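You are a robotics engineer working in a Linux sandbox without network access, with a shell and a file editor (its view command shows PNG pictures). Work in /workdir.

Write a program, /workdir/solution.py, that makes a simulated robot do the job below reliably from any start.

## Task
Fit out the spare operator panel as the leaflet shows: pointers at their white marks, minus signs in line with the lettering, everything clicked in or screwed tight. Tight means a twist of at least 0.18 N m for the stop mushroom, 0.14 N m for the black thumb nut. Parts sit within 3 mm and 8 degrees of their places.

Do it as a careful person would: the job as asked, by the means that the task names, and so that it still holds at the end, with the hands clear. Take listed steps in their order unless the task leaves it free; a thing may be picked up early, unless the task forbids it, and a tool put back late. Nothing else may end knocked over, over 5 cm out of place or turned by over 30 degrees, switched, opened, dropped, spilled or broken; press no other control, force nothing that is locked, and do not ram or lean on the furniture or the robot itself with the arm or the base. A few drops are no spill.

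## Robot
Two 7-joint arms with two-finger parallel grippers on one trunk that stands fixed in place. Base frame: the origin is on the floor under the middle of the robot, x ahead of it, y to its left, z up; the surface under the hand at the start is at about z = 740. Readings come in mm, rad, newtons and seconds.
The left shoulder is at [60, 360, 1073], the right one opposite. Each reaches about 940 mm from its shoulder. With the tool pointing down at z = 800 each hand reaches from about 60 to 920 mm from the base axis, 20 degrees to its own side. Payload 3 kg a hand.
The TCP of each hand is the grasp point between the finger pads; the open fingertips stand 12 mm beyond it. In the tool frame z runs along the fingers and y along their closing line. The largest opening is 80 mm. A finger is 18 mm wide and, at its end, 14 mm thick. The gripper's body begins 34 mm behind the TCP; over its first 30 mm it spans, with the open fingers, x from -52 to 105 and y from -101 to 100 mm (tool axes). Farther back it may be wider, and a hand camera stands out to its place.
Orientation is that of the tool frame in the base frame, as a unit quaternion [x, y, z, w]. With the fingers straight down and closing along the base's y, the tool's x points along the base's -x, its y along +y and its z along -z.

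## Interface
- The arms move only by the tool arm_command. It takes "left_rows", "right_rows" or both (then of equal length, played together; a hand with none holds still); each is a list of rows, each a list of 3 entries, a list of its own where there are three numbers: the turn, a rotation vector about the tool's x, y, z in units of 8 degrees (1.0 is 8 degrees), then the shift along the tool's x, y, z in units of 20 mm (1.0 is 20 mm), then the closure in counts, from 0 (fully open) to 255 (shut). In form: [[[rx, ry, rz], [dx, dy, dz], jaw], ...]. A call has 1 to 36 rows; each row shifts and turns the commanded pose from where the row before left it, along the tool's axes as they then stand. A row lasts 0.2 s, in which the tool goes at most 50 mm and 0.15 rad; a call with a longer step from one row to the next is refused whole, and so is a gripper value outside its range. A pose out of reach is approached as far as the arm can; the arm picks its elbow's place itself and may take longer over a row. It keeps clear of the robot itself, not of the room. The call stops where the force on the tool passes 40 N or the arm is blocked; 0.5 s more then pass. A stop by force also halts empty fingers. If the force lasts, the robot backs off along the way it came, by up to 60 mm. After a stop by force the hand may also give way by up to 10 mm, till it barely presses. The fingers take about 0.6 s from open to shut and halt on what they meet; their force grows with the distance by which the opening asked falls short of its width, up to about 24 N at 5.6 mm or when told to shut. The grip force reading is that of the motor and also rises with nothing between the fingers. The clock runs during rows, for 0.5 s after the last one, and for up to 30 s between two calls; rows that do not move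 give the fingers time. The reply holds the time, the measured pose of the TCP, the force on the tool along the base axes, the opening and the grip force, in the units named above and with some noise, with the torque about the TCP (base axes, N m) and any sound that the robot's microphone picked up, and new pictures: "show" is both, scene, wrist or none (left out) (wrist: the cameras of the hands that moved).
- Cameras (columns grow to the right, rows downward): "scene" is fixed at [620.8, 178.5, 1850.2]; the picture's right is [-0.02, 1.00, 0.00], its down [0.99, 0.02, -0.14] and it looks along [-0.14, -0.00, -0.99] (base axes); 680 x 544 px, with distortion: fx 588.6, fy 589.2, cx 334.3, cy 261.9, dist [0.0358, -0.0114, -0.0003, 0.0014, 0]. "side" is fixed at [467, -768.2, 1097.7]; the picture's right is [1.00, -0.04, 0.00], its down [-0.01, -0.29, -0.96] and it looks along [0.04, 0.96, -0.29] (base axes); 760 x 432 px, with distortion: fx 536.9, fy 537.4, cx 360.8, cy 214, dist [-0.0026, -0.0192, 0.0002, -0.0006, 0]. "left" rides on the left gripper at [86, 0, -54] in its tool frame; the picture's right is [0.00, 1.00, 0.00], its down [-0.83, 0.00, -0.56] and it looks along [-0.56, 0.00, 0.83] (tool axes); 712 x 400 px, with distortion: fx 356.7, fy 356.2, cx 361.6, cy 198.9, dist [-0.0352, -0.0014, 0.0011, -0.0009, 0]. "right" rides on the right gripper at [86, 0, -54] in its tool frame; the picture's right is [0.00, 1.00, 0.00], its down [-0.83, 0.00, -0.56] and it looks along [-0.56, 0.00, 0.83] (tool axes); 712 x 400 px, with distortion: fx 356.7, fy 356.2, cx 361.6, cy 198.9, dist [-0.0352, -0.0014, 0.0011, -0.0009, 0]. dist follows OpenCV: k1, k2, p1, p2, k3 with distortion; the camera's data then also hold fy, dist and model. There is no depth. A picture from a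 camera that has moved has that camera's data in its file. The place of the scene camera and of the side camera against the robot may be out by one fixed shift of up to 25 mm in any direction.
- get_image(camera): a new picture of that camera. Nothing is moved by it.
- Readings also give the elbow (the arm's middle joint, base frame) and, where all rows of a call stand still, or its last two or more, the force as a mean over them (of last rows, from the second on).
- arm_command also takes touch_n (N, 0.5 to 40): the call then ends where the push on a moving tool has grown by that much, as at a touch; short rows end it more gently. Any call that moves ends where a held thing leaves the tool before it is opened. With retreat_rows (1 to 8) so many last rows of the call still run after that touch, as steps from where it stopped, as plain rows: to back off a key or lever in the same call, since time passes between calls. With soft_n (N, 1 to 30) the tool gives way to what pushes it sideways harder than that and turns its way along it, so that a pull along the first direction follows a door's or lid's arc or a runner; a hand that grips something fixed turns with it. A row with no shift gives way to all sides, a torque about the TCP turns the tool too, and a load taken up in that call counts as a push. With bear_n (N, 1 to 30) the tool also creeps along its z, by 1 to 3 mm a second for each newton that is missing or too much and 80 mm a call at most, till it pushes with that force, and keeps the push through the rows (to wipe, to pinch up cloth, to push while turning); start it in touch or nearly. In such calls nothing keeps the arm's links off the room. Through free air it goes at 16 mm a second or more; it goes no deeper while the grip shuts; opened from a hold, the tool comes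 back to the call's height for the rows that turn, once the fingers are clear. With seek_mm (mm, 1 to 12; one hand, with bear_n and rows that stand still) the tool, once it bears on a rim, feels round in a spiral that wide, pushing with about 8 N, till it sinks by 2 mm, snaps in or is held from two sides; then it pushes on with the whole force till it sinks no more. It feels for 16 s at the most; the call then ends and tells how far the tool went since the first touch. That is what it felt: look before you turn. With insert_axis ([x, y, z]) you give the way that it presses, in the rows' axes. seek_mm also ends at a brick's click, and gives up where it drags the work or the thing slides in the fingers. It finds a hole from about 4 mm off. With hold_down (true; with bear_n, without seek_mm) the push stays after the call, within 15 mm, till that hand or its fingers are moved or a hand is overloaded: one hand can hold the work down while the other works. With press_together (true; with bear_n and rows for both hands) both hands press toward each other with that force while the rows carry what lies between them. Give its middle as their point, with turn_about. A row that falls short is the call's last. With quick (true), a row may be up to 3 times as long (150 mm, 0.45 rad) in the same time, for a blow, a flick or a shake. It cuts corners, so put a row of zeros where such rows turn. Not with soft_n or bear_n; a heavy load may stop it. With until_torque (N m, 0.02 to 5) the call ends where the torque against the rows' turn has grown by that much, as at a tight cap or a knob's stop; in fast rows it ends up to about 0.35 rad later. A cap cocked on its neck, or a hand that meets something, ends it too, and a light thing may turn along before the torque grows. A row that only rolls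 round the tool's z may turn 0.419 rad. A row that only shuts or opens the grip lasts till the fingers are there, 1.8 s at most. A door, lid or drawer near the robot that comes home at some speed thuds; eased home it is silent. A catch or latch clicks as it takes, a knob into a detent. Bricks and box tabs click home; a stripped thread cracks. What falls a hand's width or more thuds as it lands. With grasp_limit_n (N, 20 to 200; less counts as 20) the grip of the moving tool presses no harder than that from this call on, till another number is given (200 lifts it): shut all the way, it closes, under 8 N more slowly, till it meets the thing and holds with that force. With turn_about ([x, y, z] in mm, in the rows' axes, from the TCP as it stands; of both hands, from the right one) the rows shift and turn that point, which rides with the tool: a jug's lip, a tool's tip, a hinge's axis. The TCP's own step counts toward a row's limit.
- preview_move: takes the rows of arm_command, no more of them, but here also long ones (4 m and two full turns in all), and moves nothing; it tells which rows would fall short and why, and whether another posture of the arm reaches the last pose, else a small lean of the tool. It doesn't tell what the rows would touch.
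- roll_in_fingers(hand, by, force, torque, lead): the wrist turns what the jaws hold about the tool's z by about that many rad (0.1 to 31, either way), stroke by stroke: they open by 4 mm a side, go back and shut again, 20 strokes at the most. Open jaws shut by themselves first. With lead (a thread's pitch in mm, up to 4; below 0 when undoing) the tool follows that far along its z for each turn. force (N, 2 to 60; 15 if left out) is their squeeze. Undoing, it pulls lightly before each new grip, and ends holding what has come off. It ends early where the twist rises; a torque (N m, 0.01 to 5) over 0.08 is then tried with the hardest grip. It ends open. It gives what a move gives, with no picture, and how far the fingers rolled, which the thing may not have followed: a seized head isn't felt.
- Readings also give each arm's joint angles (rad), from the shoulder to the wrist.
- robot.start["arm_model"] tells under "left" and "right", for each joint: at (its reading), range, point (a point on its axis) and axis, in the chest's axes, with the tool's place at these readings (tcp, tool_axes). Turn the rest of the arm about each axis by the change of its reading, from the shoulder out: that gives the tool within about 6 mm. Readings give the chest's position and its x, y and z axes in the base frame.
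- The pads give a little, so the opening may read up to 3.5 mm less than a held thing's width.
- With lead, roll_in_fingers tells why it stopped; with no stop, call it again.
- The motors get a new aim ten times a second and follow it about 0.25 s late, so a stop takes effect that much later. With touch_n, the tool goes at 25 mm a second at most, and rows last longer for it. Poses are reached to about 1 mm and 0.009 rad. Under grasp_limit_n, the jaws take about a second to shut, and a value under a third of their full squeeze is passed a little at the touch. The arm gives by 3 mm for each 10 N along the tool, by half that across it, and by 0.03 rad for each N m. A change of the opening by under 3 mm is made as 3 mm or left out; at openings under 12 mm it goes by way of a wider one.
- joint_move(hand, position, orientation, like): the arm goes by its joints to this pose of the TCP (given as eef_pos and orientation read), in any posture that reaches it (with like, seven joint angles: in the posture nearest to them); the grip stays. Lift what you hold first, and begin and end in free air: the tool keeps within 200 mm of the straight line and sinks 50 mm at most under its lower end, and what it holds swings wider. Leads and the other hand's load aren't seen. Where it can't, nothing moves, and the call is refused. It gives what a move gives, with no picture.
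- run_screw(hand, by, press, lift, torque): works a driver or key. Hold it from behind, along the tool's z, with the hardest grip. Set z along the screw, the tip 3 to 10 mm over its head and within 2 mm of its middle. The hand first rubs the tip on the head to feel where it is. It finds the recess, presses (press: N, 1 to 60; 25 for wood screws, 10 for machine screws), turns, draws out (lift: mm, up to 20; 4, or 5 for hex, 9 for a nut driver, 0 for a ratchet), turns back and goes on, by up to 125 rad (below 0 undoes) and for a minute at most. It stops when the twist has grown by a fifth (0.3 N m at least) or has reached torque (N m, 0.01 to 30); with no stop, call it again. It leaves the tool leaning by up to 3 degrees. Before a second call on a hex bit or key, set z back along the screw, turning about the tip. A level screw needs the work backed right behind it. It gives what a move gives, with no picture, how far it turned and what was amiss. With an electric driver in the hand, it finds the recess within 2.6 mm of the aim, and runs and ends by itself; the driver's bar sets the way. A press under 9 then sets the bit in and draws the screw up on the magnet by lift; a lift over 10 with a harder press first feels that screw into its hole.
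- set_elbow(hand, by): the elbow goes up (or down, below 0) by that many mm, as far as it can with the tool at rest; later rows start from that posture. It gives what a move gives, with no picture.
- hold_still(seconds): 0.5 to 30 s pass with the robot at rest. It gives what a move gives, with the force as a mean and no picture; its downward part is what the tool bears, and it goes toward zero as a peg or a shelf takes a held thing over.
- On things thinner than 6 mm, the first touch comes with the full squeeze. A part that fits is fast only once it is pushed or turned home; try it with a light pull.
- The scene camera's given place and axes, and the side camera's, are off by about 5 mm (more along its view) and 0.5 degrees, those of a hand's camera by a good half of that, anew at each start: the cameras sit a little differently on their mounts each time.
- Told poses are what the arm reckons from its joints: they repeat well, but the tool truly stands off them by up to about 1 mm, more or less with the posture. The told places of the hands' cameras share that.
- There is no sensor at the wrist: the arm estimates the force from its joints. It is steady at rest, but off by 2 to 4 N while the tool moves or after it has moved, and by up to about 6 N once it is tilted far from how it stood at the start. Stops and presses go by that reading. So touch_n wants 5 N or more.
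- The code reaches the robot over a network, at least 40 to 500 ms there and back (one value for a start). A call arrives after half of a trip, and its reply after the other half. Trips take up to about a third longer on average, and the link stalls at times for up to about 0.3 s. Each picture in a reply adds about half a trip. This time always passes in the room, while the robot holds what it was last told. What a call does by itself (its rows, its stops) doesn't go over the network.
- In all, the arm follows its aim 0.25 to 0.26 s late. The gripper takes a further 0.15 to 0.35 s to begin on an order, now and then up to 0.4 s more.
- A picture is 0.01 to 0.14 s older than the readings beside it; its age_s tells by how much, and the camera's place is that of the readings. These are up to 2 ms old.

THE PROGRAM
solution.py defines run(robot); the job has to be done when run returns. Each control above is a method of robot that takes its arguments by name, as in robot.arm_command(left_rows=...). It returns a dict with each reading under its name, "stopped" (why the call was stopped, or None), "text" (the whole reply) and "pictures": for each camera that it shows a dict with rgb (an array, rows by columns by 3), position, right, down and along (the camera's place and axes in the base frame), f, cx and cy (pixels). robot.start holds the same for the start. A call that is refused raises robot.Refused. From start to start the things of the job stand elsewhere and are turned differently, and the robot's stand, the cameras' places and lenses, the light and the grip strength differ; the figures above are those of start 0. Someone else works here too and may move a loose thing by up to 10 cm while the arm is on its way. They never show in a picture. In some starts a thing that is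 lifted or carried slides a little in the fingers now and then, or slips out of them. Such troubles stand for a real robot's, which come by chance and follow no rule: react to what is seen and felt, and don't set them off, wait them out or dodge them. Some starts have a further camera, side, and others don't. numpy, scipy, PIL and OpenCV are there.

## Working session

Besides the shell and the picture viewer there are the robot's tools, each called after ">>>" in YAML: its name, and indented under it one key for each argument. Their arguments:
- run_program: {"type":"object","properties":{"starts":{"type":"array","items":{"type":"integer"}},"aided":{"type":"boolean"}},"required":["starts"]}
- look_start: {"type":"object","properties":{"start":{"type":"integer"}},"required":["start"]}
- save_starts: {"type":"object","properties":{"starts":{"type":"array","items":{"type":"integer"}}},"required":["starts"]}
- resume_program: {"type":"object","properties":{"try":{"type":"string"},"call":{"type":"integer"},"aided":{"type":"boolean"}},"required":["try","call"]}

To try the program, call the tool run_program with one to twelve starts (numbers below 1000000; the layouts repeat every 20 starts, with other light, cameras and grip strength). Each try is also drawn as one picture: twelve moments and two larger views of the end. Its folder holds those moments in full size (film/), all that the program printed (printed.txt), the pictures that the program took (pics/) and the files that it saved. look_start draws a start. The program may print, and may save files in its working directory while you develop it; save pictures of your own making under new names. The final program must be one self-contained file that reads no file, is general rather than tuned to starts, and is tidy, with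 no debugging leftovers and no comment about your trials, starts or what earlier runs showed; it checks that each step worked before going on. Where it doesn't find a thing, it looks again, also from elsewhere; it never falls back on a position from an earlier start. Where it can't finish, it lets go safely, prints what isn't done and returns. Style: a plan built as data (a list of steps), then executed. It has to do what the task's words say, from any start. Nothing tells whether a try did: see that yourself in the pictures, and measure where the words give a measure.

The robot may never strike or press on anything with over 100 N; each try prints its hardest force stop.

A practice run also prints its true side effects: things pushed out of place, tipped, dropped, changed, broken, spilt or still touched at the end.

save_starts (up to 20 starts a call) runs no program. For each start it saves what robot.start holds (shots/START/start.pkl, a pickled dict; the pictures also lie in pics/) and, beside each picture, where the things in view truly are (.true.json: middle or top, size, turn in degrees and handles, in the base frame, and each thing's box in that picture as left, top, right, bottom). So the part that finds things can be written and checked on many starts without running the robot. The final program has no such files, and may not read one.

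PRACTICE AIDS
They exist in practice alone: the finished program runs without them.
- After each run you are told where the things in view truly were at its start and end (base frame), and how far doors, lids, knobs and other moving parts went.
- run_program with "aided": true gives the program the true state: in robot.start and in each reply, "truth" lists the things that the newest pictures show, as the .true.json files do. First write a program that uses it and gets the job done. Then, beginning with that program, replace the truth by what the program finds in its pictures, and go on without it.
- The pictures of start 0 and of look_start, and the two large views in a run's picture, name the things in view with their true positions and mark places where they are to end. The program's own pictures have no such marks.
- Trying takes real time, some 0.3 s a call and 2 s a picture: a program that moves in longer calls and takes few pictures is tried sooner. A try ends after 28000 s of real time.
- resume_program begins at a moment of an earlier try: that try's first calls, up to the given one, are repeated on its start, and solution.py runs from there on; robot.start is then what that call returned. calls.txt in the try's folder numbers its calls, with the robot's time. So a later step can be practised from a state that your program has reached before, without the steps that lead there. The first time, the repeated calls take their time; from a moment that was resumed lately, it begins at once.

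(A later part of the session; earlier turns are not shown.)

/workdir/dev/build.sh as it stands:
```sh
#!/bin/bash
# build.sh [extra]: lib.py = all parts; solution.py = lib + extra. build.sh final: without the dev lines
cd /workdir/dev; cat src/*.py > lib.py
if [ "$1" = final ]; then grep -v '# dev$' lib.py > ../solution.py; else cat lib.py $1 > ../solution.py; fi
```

>>> run_program:
  starts: [264,267,268,269,270,271,272,273,278,279]

```text
start 264: the program ran to its end; ended at 1493 s after 789 calls; force stops 0; side effects: none; picture: runs/041_start264/film.png
truly, at the start (base frame, mm): stop collar middle [717.0, -85.0, 745.0], turned 11.0 degrees; scale ring middle [707.0, -229.0, 744.0], turned 163.0 degrees; hand feed wheel middle [573.0, -390.0, 748.0], turned 166.0 degrees; green lamp lens middle [705.0, 377.0, 751.0], turned 73.0 degrees; orange lamp lens middle [489.0, 212.0, 751.0], turned 2.0 degrees; red lamp lens middle [538.0, 216.0, 751.0], turned 1.0 degrees; green push button middle [431.0, -24.0, 753.0], turned 45.0 degrees; red push button middle [446.0, 56.0, 753.0], turned 171.0 degrees; white push button middle [622.0, 182.0, 753.0], turned 9.0 degrees; blue push button middle [373.0, 307.0, 753.0], turned -57.0 degrees; pointer knob middle [552.0, 432.0, 749.0], turned -59.0 degrees; pointer knob middle [396.0, 233.0, 749.0], turned 145.0 degrees; pointer knob middle [541.0, -317.0, 749.0], turned -10.0 degrees; white plus keycap middle [310.0, -246.0, 750.0], turned 9.0 degrees; yellow minus keycap middle [637.0, -286.0, 750.0], turned 169.0 degrees; yellow minus keycap middle [438.0, -80.0, 750.0], turned 179.0 degrees
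truly, at the end (base frame, mm): stop collar middle [622.0, 76.0, 791.0], turned 42.0 degrees; scale ring middle [525.0, -162.0, 790.0], turned 178.0 degrees; hand feed wheel middle [526.0, -162.0, 804.0], turned -146.0 degrees; green lamp lens middle [633.0, 12.0, 790.0], turned 101.0 degrees; orange lamp lens middle [633.0, -28.0, 790.0], turned 136.0 degrees; red lamp lens middle [633.0, -68.0, 790.0], turned 116.0 degrees; green push button middle [520.0, 85.0, 788.0], turned 45.0 degrees; red push button middle [520.0, 37.0, 788.0], turned 125.0 degrees; white push button middle [520.0, -11.0, 788.0], turned 9.0 degrees; blue push button middle [520.0, -59.0, 788.0], turned -57.0 degrees; pointer knob middle [579.0, -88.0, 798.0], turned -90.0 degrees; pointer knob middle [579.0, 16.0, 798.0], turned -89.0 degrees; pointer knob middle [579.0, -36.0, 798.0], turned -90.0 degrees; white plus keycap middle [647.0, -162.0, 788.0], turned 0.0 degrees; yellow minus keycap middle [617.0, -132.0, 788.0], turned 91.0 degrees; yellow minus keycap middle [587.0, -162.0, 788.0], turned -89.0 degrees
Trying again: the part slipped out of the fingers.
The panel is fitted out.

start 267: the program ran to its end; ended at 1716 s after 870 calls; force stops 0; side effects: none; picture: runs/041_start267/film.png
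truly, at the start (base frame, mm): stop collar middle [728.0, 90.0, 745.0], turned -30.0 degrees; scale ring middle [352.0, -52.0, 744.0], turned 148.0 degrees; hand feed wheel middle [563.0, -206.0, 748.0], turned -139.0 degrees; green lamp lens middle [671.0, 377.0, 751.0], turned 8.0 degrees; orange lamp lens middle [519.0, 378.0, 751.0], turned -65.0 degrees; red lamp lens middle [682.0, 216.0, 751.0], turned 82.0 degrees; green push button middle [395.0, 134.0, 753.0], turned -107.0 degrees; red push button middle [453.0, 50.0, 753.0], turned -117.0 degrees; white push button middle [717.0, 397.0, 753.0], turned 36.0 degrees; blue push button middle [571.0, 430.0, 753.0], turned 159.0 degrees; pointer knob middle [639.0, 277.0, 749.0], turned 62.0 degrees; pointer knob middle [413.0, 372.0, 749.0], turned 107.0 degrees; pointer knob middle [780.0, -232.0, 749.0], turned -122.0 degrees; white plus keycap middle [438.0, -220.0, 750.0], turned 169.0 degrees; yellow minus keycap middle [427.0, -8.0, 750.0], turned 69.0 degrees; yellow minus keycap middle [765.0, -286.0, 750.0], turned 122.0 degrees
truly, at the end (base frame, mm): stop collar middle [623.0, 176.0, 791.0], turned 0.0 degrees; scale ring middle [525.0, -62.0, 790.0], turned 148.0 degrees; hand feed wheel middle [525.0, -62.0, 804.0], turned -123.0 degrees; green lamp lens middle [633.0, 112.0, 790.0], turned 88.0 degrees; orange lamp lens middle [633.0, 72.0, 790.0], turned 103.0 degrees; red lamp lens middle [633.0, 32.0, 790.0], turned 93.0 degrees; green push button middle [520.0, 185.0, 788.0], turned -107.0 degrees; red push button middle [520.0, 137.0, 788.0], turned -72.0 degrees; white push button middle [520.0, 89.0, 788.0], turned 36.0 degrees; blue push button middle [520.0, 41.0, 788.0],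 turned 159.0 degrees; pointer knob middle [579.0, 116.0, 798.0], turned -90.0 degrees; pointer knob middle [579.0, 64.0, 798.0], turned -89.0 degrees; pointer knob middle [579.0, 12.0, 798.0], turned -90.0 degrees; white plus keycap middle [647.0, -62.0, 788.0], turned 179.0 degrees; yellow minus keycap middle [617.0, -32.0, 788.0], turned 90.0 degrees; yellow minus keycap middle [587.0, -62.0, 788.0], turned 90.0 degrees
Trying again: the knob is turned the wrong way.
The panel is fitted out.

start 268: the program ran to its end; ended at 1608 s after 812 calls; force stops 0; side effects: none; picture: runs/041_start268/film.png
truly, at the start (base frame, mm): stop collar middle [736.0, -7.0, 745.0], turned 152.0 degrees; scale ring middle [609.0, -303.0, 744.0], turned -16.0 degrees; hand feed wheel middle [651.0, -379.0, 748.0], turned -174.0 degrees; green lamp lens middle [586.0, 305.0, 751.0], turned -19.0 degrees; orange lamp lens middle [365.0, 42.0, 751.0], turned 26.0 degrees; red lamp lens middle [535.0, 239.0, 751.0], turned 172.0 degrees; green push button middle [342.0, 117.0, 753.0], turned -61.0 degrees; red push button middle [687.0, 240.0, 753.0], turned -110.0 degrees; white push button middle [721.0, 394.0, 753.0], turned 67.0 degrees; blue push button middle [770.0, 313.0, 753.0], turned -103.0 degrees; pointer knob middle [442.0, 181.0, 749.0], turned 31.0 degrees; pointer knob middle [412.0, 52.0, 749.0], turned 37.0 degrees; pointer knob middle [452.0, -329.0, 749.0], turned -48.0 degrees; white plus keycap middle [719.0, -230.0, 750.0], turned -161.0 degrees; yellow minus keycap middle [552.0, -211.0, 750.0], turned -67.0 degrees; yellow minus keycap middle [429.0, -280.0, 750.0], turned 140.0 degrees
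truly, at the end (base frame, mm): stop collar middle [624.0, 126.0, 791.0], turned -163.0 degrees; scale ring middle [525.0, -111.0, 790.0], turned -16.0 degrees; hand feed wheel middle [525.0, -112.0, 804.0], turned -174.0 degrees; green lamp lens middle [633.0, 62.0, 790.0], turned 94.0 degrees; orange lamp lens middle [633.0, 22.0, 790.0], turned 105.0 degrees; red lamp lens middle [633.0, -18.0, 790.0], turned 101.0 degrees; green push button middle [520.0, 135.0, 788.0], turned -47.0 degrees; red push button middle [520.0, 87.0, 788.0], turned -95.0 degrees; white push button middle [520.0, 39.0, 788.0], turned 68.0 degrees; blue push button middle [520.0, -9.0, 788.0], turned -102.0 degrees; pointer knob middle [579.0, 66.0, 798.0], turned -89.0 degrees; pointer knob middle [579.0, 14.0, 798.0], turned -90.0 degrees; pointer knob middle [579.0, -38.0, 798.0], turned -88.0 degrees; white plus keycap middle [647.0, -112.0, 788.0], turned -180.0 degrees; yellow minus keycap middle [617.0, -82.0, 788.0], turned -90.0 degrees; yellow minus keycap middle [587.0, -112.0, 788.0], turned 90.0 degrees
Trying again: the blue button isn't where it was.
The panel is fitted out.

start 269: the program ran to its end; ended at 1677 s after 867 calls; force stops 0; side effects: none; picture: runs/041_start269/film.png
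truly, at the start (base frame, mm): stop collar middle [600.0, 226.0, 745.0], turned 30.0 degrees; scale ring middle [543.0, -255.0, 744.0], turned 111.0 degrees; hand feed wheel middle [704.0, -102.0, 748.0], turned -171.0 degrees; green lamp lens middle [707.0, 148.0, 751.0], turned -150.0 degrees; orange lamp lens middle [740.0, 91.0, 751.0], turned -59.0 degrees; red lamp lens middle [413.0, 218.0, 751.0], turned 90.0 degrees; green push button middle [501.0, 220.0, 753.0], turned -135.0 degrees; red push button middle [444.0, 412.0, 753.0], turned 88.0 degrees; white push button middle [683.0, 229.0, 753.0], turned 72.0 degrees; blue push button middle [736.0, 326.0, 753.0], turned 43.0 degrees; pointer knob middle [710.0, 45.0, 749.0], turned 20.0 degrees; pointer knob middle [391.0, 98.0, 749.0], turned 156.0 degrees; pointer knob middle [479.0, -342.0, 749.0], turned 106.0 degrees; white plus keycap middle [750.0, -332.0, 750.0], turned -2.0 degrees; yellow minus keycap middle [623.0, -274.0, 750.0], turned 14.0 degrees; yellow minus keycap middle [443.0, -35.0, 750.0], turned -140.0 degrees
truly, at the end (base frame, mm): stop collar middle [622.0, 125.0, 791.0], turned 15.0 degrees; scale ring middle [525.0, -112.0, 790.0], turned 96.0 degrees; hand feed wheel middle [525.0, -112.0, 804.0], turned -171.0 degrees; green lamp lens middle [633.0, 62.0, 790.0], turned 143.0 degrees; orange lamp lens middle [633.0, 22.0, 790.0], turned 100.0 degrees; red lamp lens middle [633.0, -18.0, 790.0], turned 118.0 degrees; green push button middle [520.0, 135.0, 788.0], turned -135.0 degrees; red push button middle [520.0, 87.0, 788.0], turned 89.0 degrees; white push button middle [520.0, 39.0, 788.0], turned 72.0 degrees; blue push button middle [520.0, -9.0, 788.0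], turned 44.0 degrees; pointer knob middle [579.0, 14.0, 798.0], turned -91.0 degrees; pointer knob middle [579.0, 66.0, 798.0], turned -89.0 degrees; pointer knob middle [579.0, -38.0, 798.0], turned -90.0 degrees; white plus keycap middle [647.0, -112.0, 788.0], turned 0.0 degrees; yellow minus keycap middle [587.0, -112.0, 788.0], turned -90.0 degrees; yellow minus keycap middle [617.0, -82.0, 788.0], turned -90.0 degrees
Trying again: the part slipped out of the fingers.
Trying again: the stop mushroom isn't where it was.
The panel is fitted out.

start 270: the program ran to its end; ended at 1841 s after 800 calls; force stops 0; side effects: none; picture: runs/041_start270/film.png
truly, at the start (base frame, mm): stop collar middle [742.0, 135.0, 745.0], turned -34.0 degrees; scale ring middle [442.0, -73.0, 744.0], turned 117.0 degrees; hand feed wheel middle [777.0, -279.0, 748.0], turned 48.0 degrees; green lamp lens middle [515.0, 220.0, 751.0], turned 16.0 degrees; orange lamp lens middle [766.0, 64.0, 751.0], turned -82.0 degrees; red lamp lens middle [470.0, 3.0, 751.0], turned 110.0 degrees; green push button middle [443.0, 118.0, 753.0], turned 178.0 degrees; red push button middle [565.0, 243.0, 753.0], turned -157.0 degrees; white push button middle [631.0, 399.0, 753.0], turned -135.0 degrees; blue push button middle [457.0, 305.0, 753.0], turned -84.0 degrees; pointer knob middle [754.0, 274.0, 749.0], turned 163.0 degrees; pointer knob middle [702.0, 288.0, 749.0], turned -178.0 degrees; pointer knob middle [752.0, -381.0, 749.0], turned -13.0 degrees; white plus keycap middle [684.0, -340.0, 750.0], turned 84.0 degrees; yellow minus keycap middle [787.0, -11.0, 750.0], turned 20.0 degrees; yellow minus keycap middle [680.0, -277.0, 750.0],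 turned -131.0 degrees
truly, at the end (base frame, mm): stop collar middle [673.0, 127.0, 791.0], turned 11.0 degrees; scale ring middle [575.0, -112.0, 790.0], turned 116.0 degrees; hand feed wheel middle [575.0, -112.0, 804.0], turned 49.0 degrees; green lamp lens middle [683.0, 62.0, 790.0], turned 111.0 degrees; orange lamp lens middle [683.0, 22.0, 790.0], turned 91.0 degrees; red lamp lens middle [683.0, -18.0, 790.0], turned 95.0 degrees; green push button middle [570.0, 135.0, 788.0], turned 178.0 degrees; red push button middle [570.0, 87.0, 788.0], turned -157.0 degrees; white push button middle [570.0, 39.0, 788.0], turned -135.0 degrees; blue push button middle [570.0, -9.0, 788.0], turned -85.0 degrees; pointer knob middle [629.0, 66.0, 798.0], turned -91.0 degrees; pointer knob middle [629.0, 14.0, 798.0], turned -86.0 degrees; pointer knob middle [629.0, -38.0, 798.0], turned -89.0 degrees; white plus keycap middle [697.0, -112.0, 788.0], turned 90.0 degrees; yellow minus keycap middle [667.0, -82.0, 788.0], turned -91.0 degrees; yellow minus keycap middle [637.0, -112.0, 788.0], turned -90.0 degrees
Trying again: the knob isn't where it was.
The panel is fitted out.

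start 271: the program ran to its end; ended at 1744 s after 836 calls; force stops 0; side effects: none; picture: runs/041_start271/film.png
truly, at the start (base frame, mm): stop collar middle [748.0, 252.0, 745.0], turned 179.0 degrees; scale ring middle [446.0, -175.0, 744.0], turned -118.0 degrees; hand feed wheel middle [506.0, -387.0, 748.0], turned 124.0 degrees; green lamp lens middle [727.0, 76.0, 751.0], turned -128.0 degrees; orange lamp lens middle [631.0, 241.0, 751.0], turned 103.0 degrees; red lamp lens middle [670.0, 326.0, 751.0], turned 156.0 degrees; green push button middle [581.0, 333.0, 753.0], turned 57.0 degrees; red push button middle [702.0, 27.0, 753.0], turned -160.0 degrees; white push button middle [526.0, 306.0, 753.0], turned -20.0 degrees; blue push button middle [391.0, 106.0, 753.0], turned 179.0 degrees; pointer knob middle [624.0, 423.0, 749.0], turned -168.0 degrees; pointer knob middle [732.0, 316.0, 749.0], turned 80.0 degrees; pointer knob middle [623.0, -274.0, 749.0], turned 0.0 degrees; white plus keycap middle [569.0, -348.0, 750.0], turned 171.0 degrees; yellow minus keycap middle [750.0, -40.0, 750.0], turned 78.0 degrees; yellow minus keycap middle [736.0, -201.0, 750.0], turned -71.0 degrees
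truly, at the end (base frame, mm): stop collar middle [623.0, 126.0, 791.0], turned -166.0 degrees; scale ring middle [525.0, -112.0, 790.0], turned -118.0 degrees; hand feed wheel middle [525.0, -111.0, 804.0], turned 124.0 degrees; green lamp lens middle [633.0, 62.0, 790.0], turned 133.0 degrees; orange lamp lens middle [633.0, 22.0, 790.0], turned 115.0 degrees; red lamp lens middle [633.0, -18.0, 790.0], turned 95.0 degrees; green push button middle [520.0, 135.0, 788.0], turned 57.0 degrees; red push button middle [520.0, 87.0, 788.0], turned -100.0 degrees; white push button middle [520.0, 39.0, 788.0], turned -21.0 degrees; blue push button middle [520.0, -9.0, 788.0], turned -180.0 degrees; pointer knob middle [579.0, -38.0, 798.0], turned -89.0 degrees; pointer knob middle [579.0, 66.0, 798.0], turned -92.0 degrees; pointer knob middle [579.0, 14.0, 798.0], turned -90.0 degrees; white plus keycap middle [617.0, -142.0, 788.0], turned -180.0 degrees; yellow minus keycap middle [617.0, -82.0, 788.0], turned 90.0 degrees; yellow minus keycap middle [587.0, -112.0, 788.0], turned -90.0 degrees
Trying again: the knob isn't where it was.
Trying again: the part slipped out of the fingers.
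The panel is fitted out.

start 272: the program ran to its end; ended at 1462 s after 777 calls; force stops 0; side effects: none; picture: runs/041_start272/film.png
truly, at the start (base frame, mm): stop collar middle [592.0, 288.0, 745.0], turned 31.0 degrees; scale ring middle [715.0, -293.0, 744.0], turned -108.0 degrees; hand feed wheel middle [654.0, -456.0, 748.0], turned -67.0 degrees; green lamp lens middle [694.0, 57.0, 751.0], turned -175.0 degrees; orange lamp lens middle [651.0, 127.0, 751.0], turned -70.0 degrees; red lamp lens middle [440.0, 100.0, 751.0], turned 157.0 degrees; green push button middle [526.0, 162.0, 753.0], turned -56.0 degrees; red push button middle [769.0, 323.0, 753.0], turned -62.0 degrees; white push button middle [719.0, 111.0, 753.0], turned -166.0 degrees; blue push button middle [748.0, 267.0, 753.0], turned -153.0 degrees; pointer knob middle [729.0, -42.0, 749.0], turned -100.0 degrees; pointer knob middle [631.0, 209.0, 749.0], turned 13.0 degrees; pointer knob middle [390.0, -122.0, 749.0], turned -56.0 degrees; white plus keycap middle [690.0, -223.0, 750.0], turned 178.0 degrees; yellow minus keycap middle [785.0, -362.0, 750.0], turned 177.0 degrees; yellow minus keycap middle [573.0, -354.0, 750.0], turned -2.0 degrees
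truly, at the end (base frame, mm): stop collar middle [622.0, 26.0, 791.0], turned 46.0 degrees; scale ring middle [525.0, -212.0, 790.0], turned -93.0 degrees; hand feed wheel middle [525.0, -211.0, 804.0], turned -67.0 degrees; green lamp lens middle [633.0, -38.0, 790.0], turned 83.0 degrees; orange lamp lens middle [633.0, -78.0, 790.0], turned 119.0 degrees; red lamp lens middle [633.0, -118.0, 790.0], turned -63.0 degrees; green push button middle [520.0, 35.0, 788.0], turned -55.0 degrees; red push button middle [520.0, -13.0, 788.0], turned -137.0 degrees; white push button middle [520.0, -61.0, 788.0], turned -164.0 degrees; blue push button middle [520.0, -109.0, 788.0], turned -167.0 degrees; pointer knob middle [579.0, -86.0, 798.0], turned -91.0 degrees; pointer knob middle [579.0, -138.0, 798.0], turned -90.0 degrees; pointer knob middle [579.0, -34.0, 798.0], turned -91.0 degrees; white plus keycap middle [647.0, -212.0, 788.0], turned -180.0 degrees; yellow minus keycap middle [587.0, -212.0, 788.0], turned -90.0 degrees; yellow minus keycap middle [617.0, -182.0, 788.0], turned 90.0 degrees
The panel is fitted out.

start 273: the program ran to its end; ended at 1500 s after 782 calls; force stops 0; side effects: none; picture: runs/041_start273/film.png
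truly, at the start (base frame, mm): stop collar middle [758.0, 10.0, 745.0], turned -118.0 degrees; scale ring middle [738.0, -346.0, 744.0], turned 108.0 degrees; hand feed wheel middle [458.0, -140.0, 748.0], turned 143.0 degrees; green lamp lens middle [785.0, 431.0, 751.0], turned 30.0 degrees; orange lamp lens middle [444.0, 88.0, 751.0], turned 108.0 degrees; red lamp lens middle [509.0, 245.0, 751.0], turned -14.0 degrees; green push button middle [333.0, 123.0, 753.0], turned -123.0 degrees; red push button middle [714.0, 336.0, 753.0], turned -93.0 degrees; white push button middle [766.0, 195.0, 753.0], turned -32.0 degrees; blue push button middle [453.0, -32.0, 753.0], turned 75.0 degrees; pointer knob middle [483.0, 340.0, 749.0], turned -80.0 degrees; pointer knob middle [612.0, 311.0, 749.0], turned 12.0 degrees; pointer knob middle [547.0, -271.0, 749.0], turned 31.0 degrees; white plus keycap middle [496.0, -389.0, 750.0], turned 167.0 degrees; yellow minus keycap middle [363.0, -185.0, 750.0], turned -139.0 degrees; yellow minus keycap middle [595.0, -435.0, 750.0], turned 154.0 degrees
truly, at the end (base frame, mm): stop collar middle [673.0, 126.0, 791.0], turned -73.0 degrees; scale ring middle [575.0, -111.0, 790.0], turned 108.0 degrees; hand feed wheel middle [575.0, -112.0, 804.0], turned 143.0 degrees; green lamp lens middle [683.0, 62.0, 790.0], turned 124.0 degrees; orange lamp lens middle [683.0, 22.0, 790.0], turned 101.0 degrees; red lamp lens middle [683.0, -18.0, 790.0], turned 99.0 degrees; green push button middle [570.0, 135.0, 788.0], turned -123.0 degrees; red push button middle [570.0, 87.0, 788.0], turned -47.0 degrees; white push button middle [570.0, 39.0, 788.0], turned -93.0 degrees; blue push button middle [570.0, -9.0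, 788.0], turned 75.0 degrees; pointer knob middle [629.0, -38.0, 798.0], turned -90.0 degrees; pointer knob middle [629.0, 66.0, 798.0], turned -88.0 degrees; pointer knob middle [629.0, 14.0, 798.0], turned -89.0 degrees; white plus keycap middle [667.0, -142.0, 788.0], turned 179.0 degrees; yellow minus keycap middle [667.0, -82.0, 788.0], turned -90.0 degrees; yellow minus keycap middle [637.0, -112.0, 788.0], turned 90.0 degrees
Trying again: the knob isn't where it was.
The panel is fitted out.

start 278: the program ran to its end; ended at 1810 s after 807 calls; force stops 0; side effects: none; picture: runs/041_start278/film.png
truly, at the start (base frame, mm): stop collar middle [675.0, 507.0, 745.0], turned -71.0 degrees; scale ring middle [639.0, -215.0, 744.0], turned 64.0 degrees; hand feed wheel middle [415.0, -222.0, 748.0], turned -38.0 degrees; green lamp lens middle [700.0, 431.0, 751.0], turned 36.0 degrees; orange lamp lens middle [793.0, 321.0, 751.0], turned -162.0 degrees; red lamp lens middle [789.0, 29.0, 751.0], turned -127.0 degrees; green push button middle [515.0, 187.0, 753.0], turned 155.0 degrees; red push button middle [523.0, 440.0, 753.0], turned -15.0 degrees; white push button middle [733.0, 351.0, 753.0], turned -132.0 degrees; blue push button middle [780.0, 244.0, 753.0], turned -143.0 degrees; pointer knob middle [482.0, 319.0, 749.0], turned 72.0 degrees; pointer knob middle [651.0, 272.0, 749.0], turned -149.0 degrees; pointer knob middle [501.0, -179.0, 749.0], turned 134.0 degrees; white plus keycap middle [436.0, -39.0, 750.0], turned -120.0 degrees; yellow minus keycap middle [717.0, -257.0, 750.0], turned -147.0 degrees; yellow minus keycap middle [448.0, 98.0, 750.0], turned 36.0 degrees
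truly, at the end (base frame, mm): stop collar middle [673.0, 176.0, 791.0], turned -56.0 degrees; scale ring middle [575.0, -62.0, 790.0], turned 19.0 degrees; hand feed wheel middle [574.0, -62.0, 804.0], turned -23.0 degrees; green lamp lens middle [683.0, 112.0, 790.0], turned 107.0 degrees; orange lamp lens middle [683.0, 72.0, 790.0], turned 132.0 degrees; red lamp lens middle [683.0, 32.0, 790.0], turned 128.0 degrees; green push button middle [570.0, 185.0, 788.0], turned 155.0 degrees; red push button middle [570.0, 137.0, 788.0], turned -72.0 degrees; white push button middle [570.0, 89.0, 788.0], turned -133.0 degrees; blue push button middle [570.0, 41.0, 788.0], turned -157.0 degrees; pointer knob middle [629.0, 64.0, 798.0], turned -92.0 degrees; pointer knob middle [629.0, 116.0, 798.0], turned -90.0 degrees; pointer knob middle [629.0, 12.0, 798.0], turned -89.0 degrees; white plus keycap middle [697.0, -62.0, 788.0], turned -90.0 degrees; yellow minus keycap middle [667.0, -32.0, 788.0], turned -90.0 degrees; yellow minus keycap middle [637.0, -62.0, 788.0], turned -91.0 degrees
The panel is fitted out.

start 279: the program ran to its end; ended at 1493 s after 774 calls; force stops 0; side effects: none; picture: runs/041_start279/film.png
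truly, at the start (base frame, mm): stop collar middle [721.0, 195.0, 745.0], turned 126.0 degrees; scale ring middle [773.0, -225.0, 744.0], turned 179.0 degrees; hand feed wheel middle [679.0, -261.0, 748.0], turned -38.0 degrees; green lamp lens middle [714.0, 320.0, 751.0], turned -80.0 degrees; orange lamp lens middle [440.0, 101.0, 751.0], turned -37.0 degrees; red lamp lens middle [740.0, 395.0, 751.0], turned 97.0 degrees; green push button middle [604.0, 219.0, 753.0], turned -9.0 degrees; red push button middle [791.0, 47.0, 753.0], turned -11.0 degrees; white push button middle [413.0, 295.0, 753.0], turned 47.0 degrees; blue push button middle [523.0, 317.0, 753.0], turned -128.0 degrees; pointer knob middle [503.0, 202.0, 749.0], turned -143.0 degrees; pointer knob middle [614.0, 323.0, 749.0], turned -121.0 degrees; pointer knob middle [430.0, -158.0, 749.0], turned -52.0 degrees; white plus keycap middle [747.0, -62.0, 750.0], turned 43.0 degrees; yellow minus keycap middle [767.0, -159.0, 750.0], turned 71.0 degrees; yellow minus keycap middle [444.0, 18.0, 750.0], turned 129.0 degrees
truly, at the end (base frame, mm): stop collar middle [674.0, 127.0, 791.0], turned 126.0 degrees; scale ring middle [575.0, -112.0, 790.0], turned 179.0 degrees; hand feed wheel middle [575.0, -112.0, 804.0], turned -37.0 degrees; green lamp lens middle [683.0, 62.0, 790.0], turned 163.0 degrees; orange lamp lens middle [683.0, 22.0, 790.0], turned -78.0 degrees; red lamp lens middle [683.0, -18.0, 790.0], turned 76.0 degrees; green push button middle [570.0, 135.0, 788.0], turned -23.0 degrees; red push button middle [570.0, 87.0, 788.0], turned -56.0 degrees; white push button middle [570.0, 39.0, 788.0], turned 47.0 degrees; blue push button middle [570.0, -9.0, 788.0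], turned -143.0 degrees; pointer knob middle [629.0, 66.0, 798.0], turned -90.0 degrees; pointer knob middle [629.0, -38.0, 798.0], turned -89.0 degrees; pointer knob middle [629.0, 14.0, 798.0], turned -90.0 degrees; white plus keycap middle [697.0, -112.0, 788.0], turned 90.0 degrees; yellow minus keycap middle [667.0, -82.0, 788.0], turned 91.0 degrees; yellow minus keycap middle [637.0, -112.0, 788.0], turned 90.0 degrees
The panel is fitted out.
```

```bash
cd /workdir; for d in runs/041_start*; do echo -n "$d: "; grep -h "   roll" $d/log.txt | sed "s/.*fingers rolled: \([-0-9.]*\).*strokes: \([0-9]*\)'\(.\).*/\1\3/" | tr '\n' ' ' | sed 's/,/T/g; s/]//g'; echo; grep -h "NO VIEW\|REFUSED\|STOPPED" $d/log.txt | cut -c1-170; done; grep -n -B12 -A14 "TROUBLE" runs/041_start267/log.txt | cut -c1-180
```

```text
runs/041_start264: 6.301 6.301 6.301 0.017T 0.017T 6.301 6.301 6.301 6.301 6.301 5.637T 2.007 
   STOPPED: stopped in row 4 (right hand): the held thing left the tool; the commanded pose is now the measured one [ -27.3 -222.1   79.9] [ 1.2 -0.5  0.8]
runs/041_start267: 6.301 6.301 6.301 0.017T 0.017T 6.301 6.301 6.301 6.301 6.301 5.637T 0.035T 
runs/041_start268: 6.301 6.301 6.301 0.035T 0.035T 6.301 6.301 6.301 6.301 6.301 6.301 0.209T 2.007 
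runs/041_start269: 6.301 6.301 6.301 0.035T 0.017T 6.301 6.301 6.301 6.301 6.301 5.637T 0.297T 
   STOPPED: stopped in row 4 (right hand): the held thing left the tool; the commanded pose is now the measured one [  35.4 -215.4   50.2] [-0.9  0.2 -0.7]
runs/041_start270: 6.301 6.301 6.301 0.017T 0.017T 6.301 6.301 6.301 6.301 6.301 5.655T 2.007 
runs/041_start271: 6.301 6.301 6.301 0.035T 0.14T 6.301 6.301 6.301 6.301 6.301 5.48T 2.007 
   STOPPED: stopped in row 3 (right hand): the held thing left the tool; the commanded pose is now the measured one [  18.8 -241.7   50.1] [ 1.2 -1.4  1.6]
runs/041_start272: 6.301 6.301 6.301 0.035T 0.017T 6.301 6.301 6.301 6.301 6.301 5.637T 0.209T 
runs/041_start273: 6.301 6.301 6.301 0.035T 0.017T 6.301 6.301 6.301 6.301 6.301 6.301 0.035T 2.007 
runs/041_start278: 6.301 6.301 6.301 0.035T 0.017T 6.301 6.301 6.301 6.301 6.301 5.585T 0.035T 
runs/041_start279: 6.301 6.301 6.301 0.035T 0.017T 6.301 6.301 6.301 6.301 6.301 5.568T 0.035T 
147-   sight [-161.8  321.9  -36.5] tilt 0 agreement 1.66 match 0.82 n 12 
148-  move left [-161.8  321.9  -36.5] cost 3.2 yaw -119 pitch 10 w 20 doubt 0.0 -> [ 4.  14.   2.4] pitch 10
149-   agree [-0.4 -0.5  0. ] turn 1.6 share 0.83 match 0.90 
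150-   grip [ 0.8 -0.1 -0. ] w 19.1 of 20.0 [1.2 0.3 1.8] 41.8
151-   hold [-0.2  0.8 -1. ] share 0.77 w 19.1 
152-   in [-0.2 -0.6  2.1] [-0.7 -0.6  1.5] underside 4.5 short 0.0
153-    heard: snap
154-   push [-0.3 -0.5  0.7] [-8.6  2.9 22.5] True
155-   agree [0.6 0.4 0. ] turn -5.7 share 0.96 match 0.83 
156-   agree [-0.1  0.2  0. ] turn 0.3 share 0.88 match 0.90 
157-   grip [ 0.5 -1.1 -0.3] w 19.1 of 20.0 [ 3.8 -2.1  0.5] 42.2
158-    heard: pop
159:TROUBLE the knob is turned the wrong way
160-   hold [-0.   0.9  0.1] share 0.93 w 19.1 
161-   down [ 0.3 -0.1  0.1] [-0.6 -1.1  2.9] short 0.0
162-STEP knob (4, 14) attempt 1 t 868.6
163-  move left [ 25.  375.  -36.5] cost 1.9 yaw 9 pitch -0 w 20 doubt 0.0 -> [ 4.  14.   2.4] pitch 0
164-   sight [ 25.2 374.8 -36.4] tilt 0 agreement 1.84 match 0.88 n 12 
165-  move left [ 25.2 374.8 -36.4] cost 1.8 yaw -51 pitch -0 w 20 doubt 0.0 -> [ 4.  14.   2.4] pitch 0
166-   sight [ 25.1 374.2 -36.4] tilt 0 agreement 1.77 match 0.83 n 12 
167-  move left [ 25.1 374.2 -36.4] cost 1.7 yaw -52 pitch -0 w 20 doubt 0.0 -> [ 4.  14.   2.4] pitch 0
168-   agree [ 0.3 -0.1  0. ] turn -0.5 share 0.95 match 0.89 
169-   grip [-0.   0.  -0.9] w 19.1 of 20.0 [ 1.  -0.3  1.4] 42.0
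170-   hold [-0.   0.9  0.5] share 0.98 w 19.1 
171-   in [ 0.7 -0.7  2.2] [ 2.8 -3.9  2.6] underside 4.6 short 0.0
172-    heard: snap
173-   push [ 0.9 -0.7 -0.5] [-2.6  0.8 18.1] True
```

View /workdir/runs/041_start267/film.png

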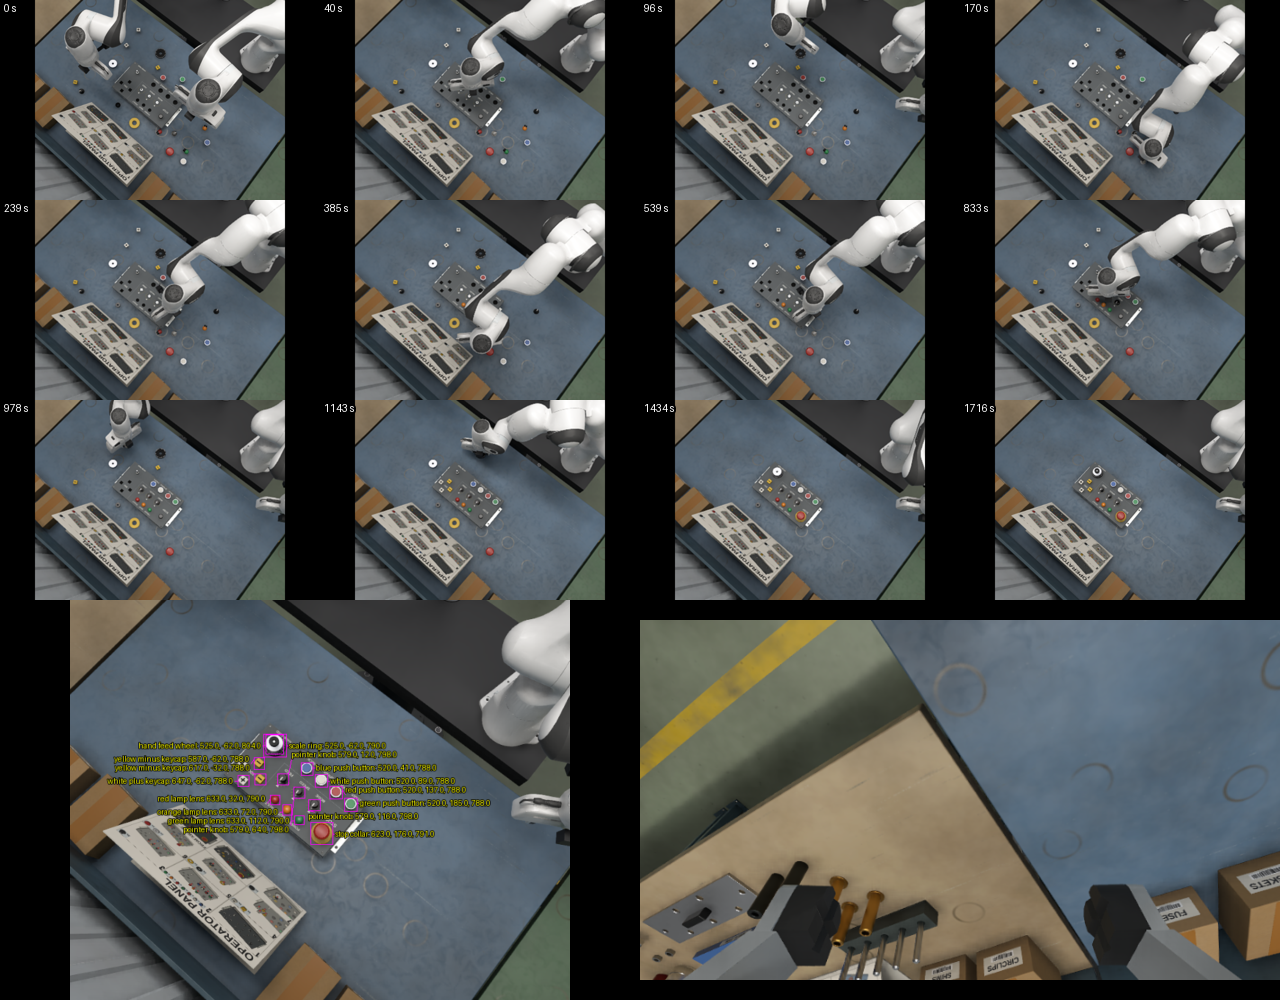

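```bash
cd /workdir/dev; ./build.sh x_sab.py; python3 -m py_compile ../solution.py
```

```text
(no output)
```

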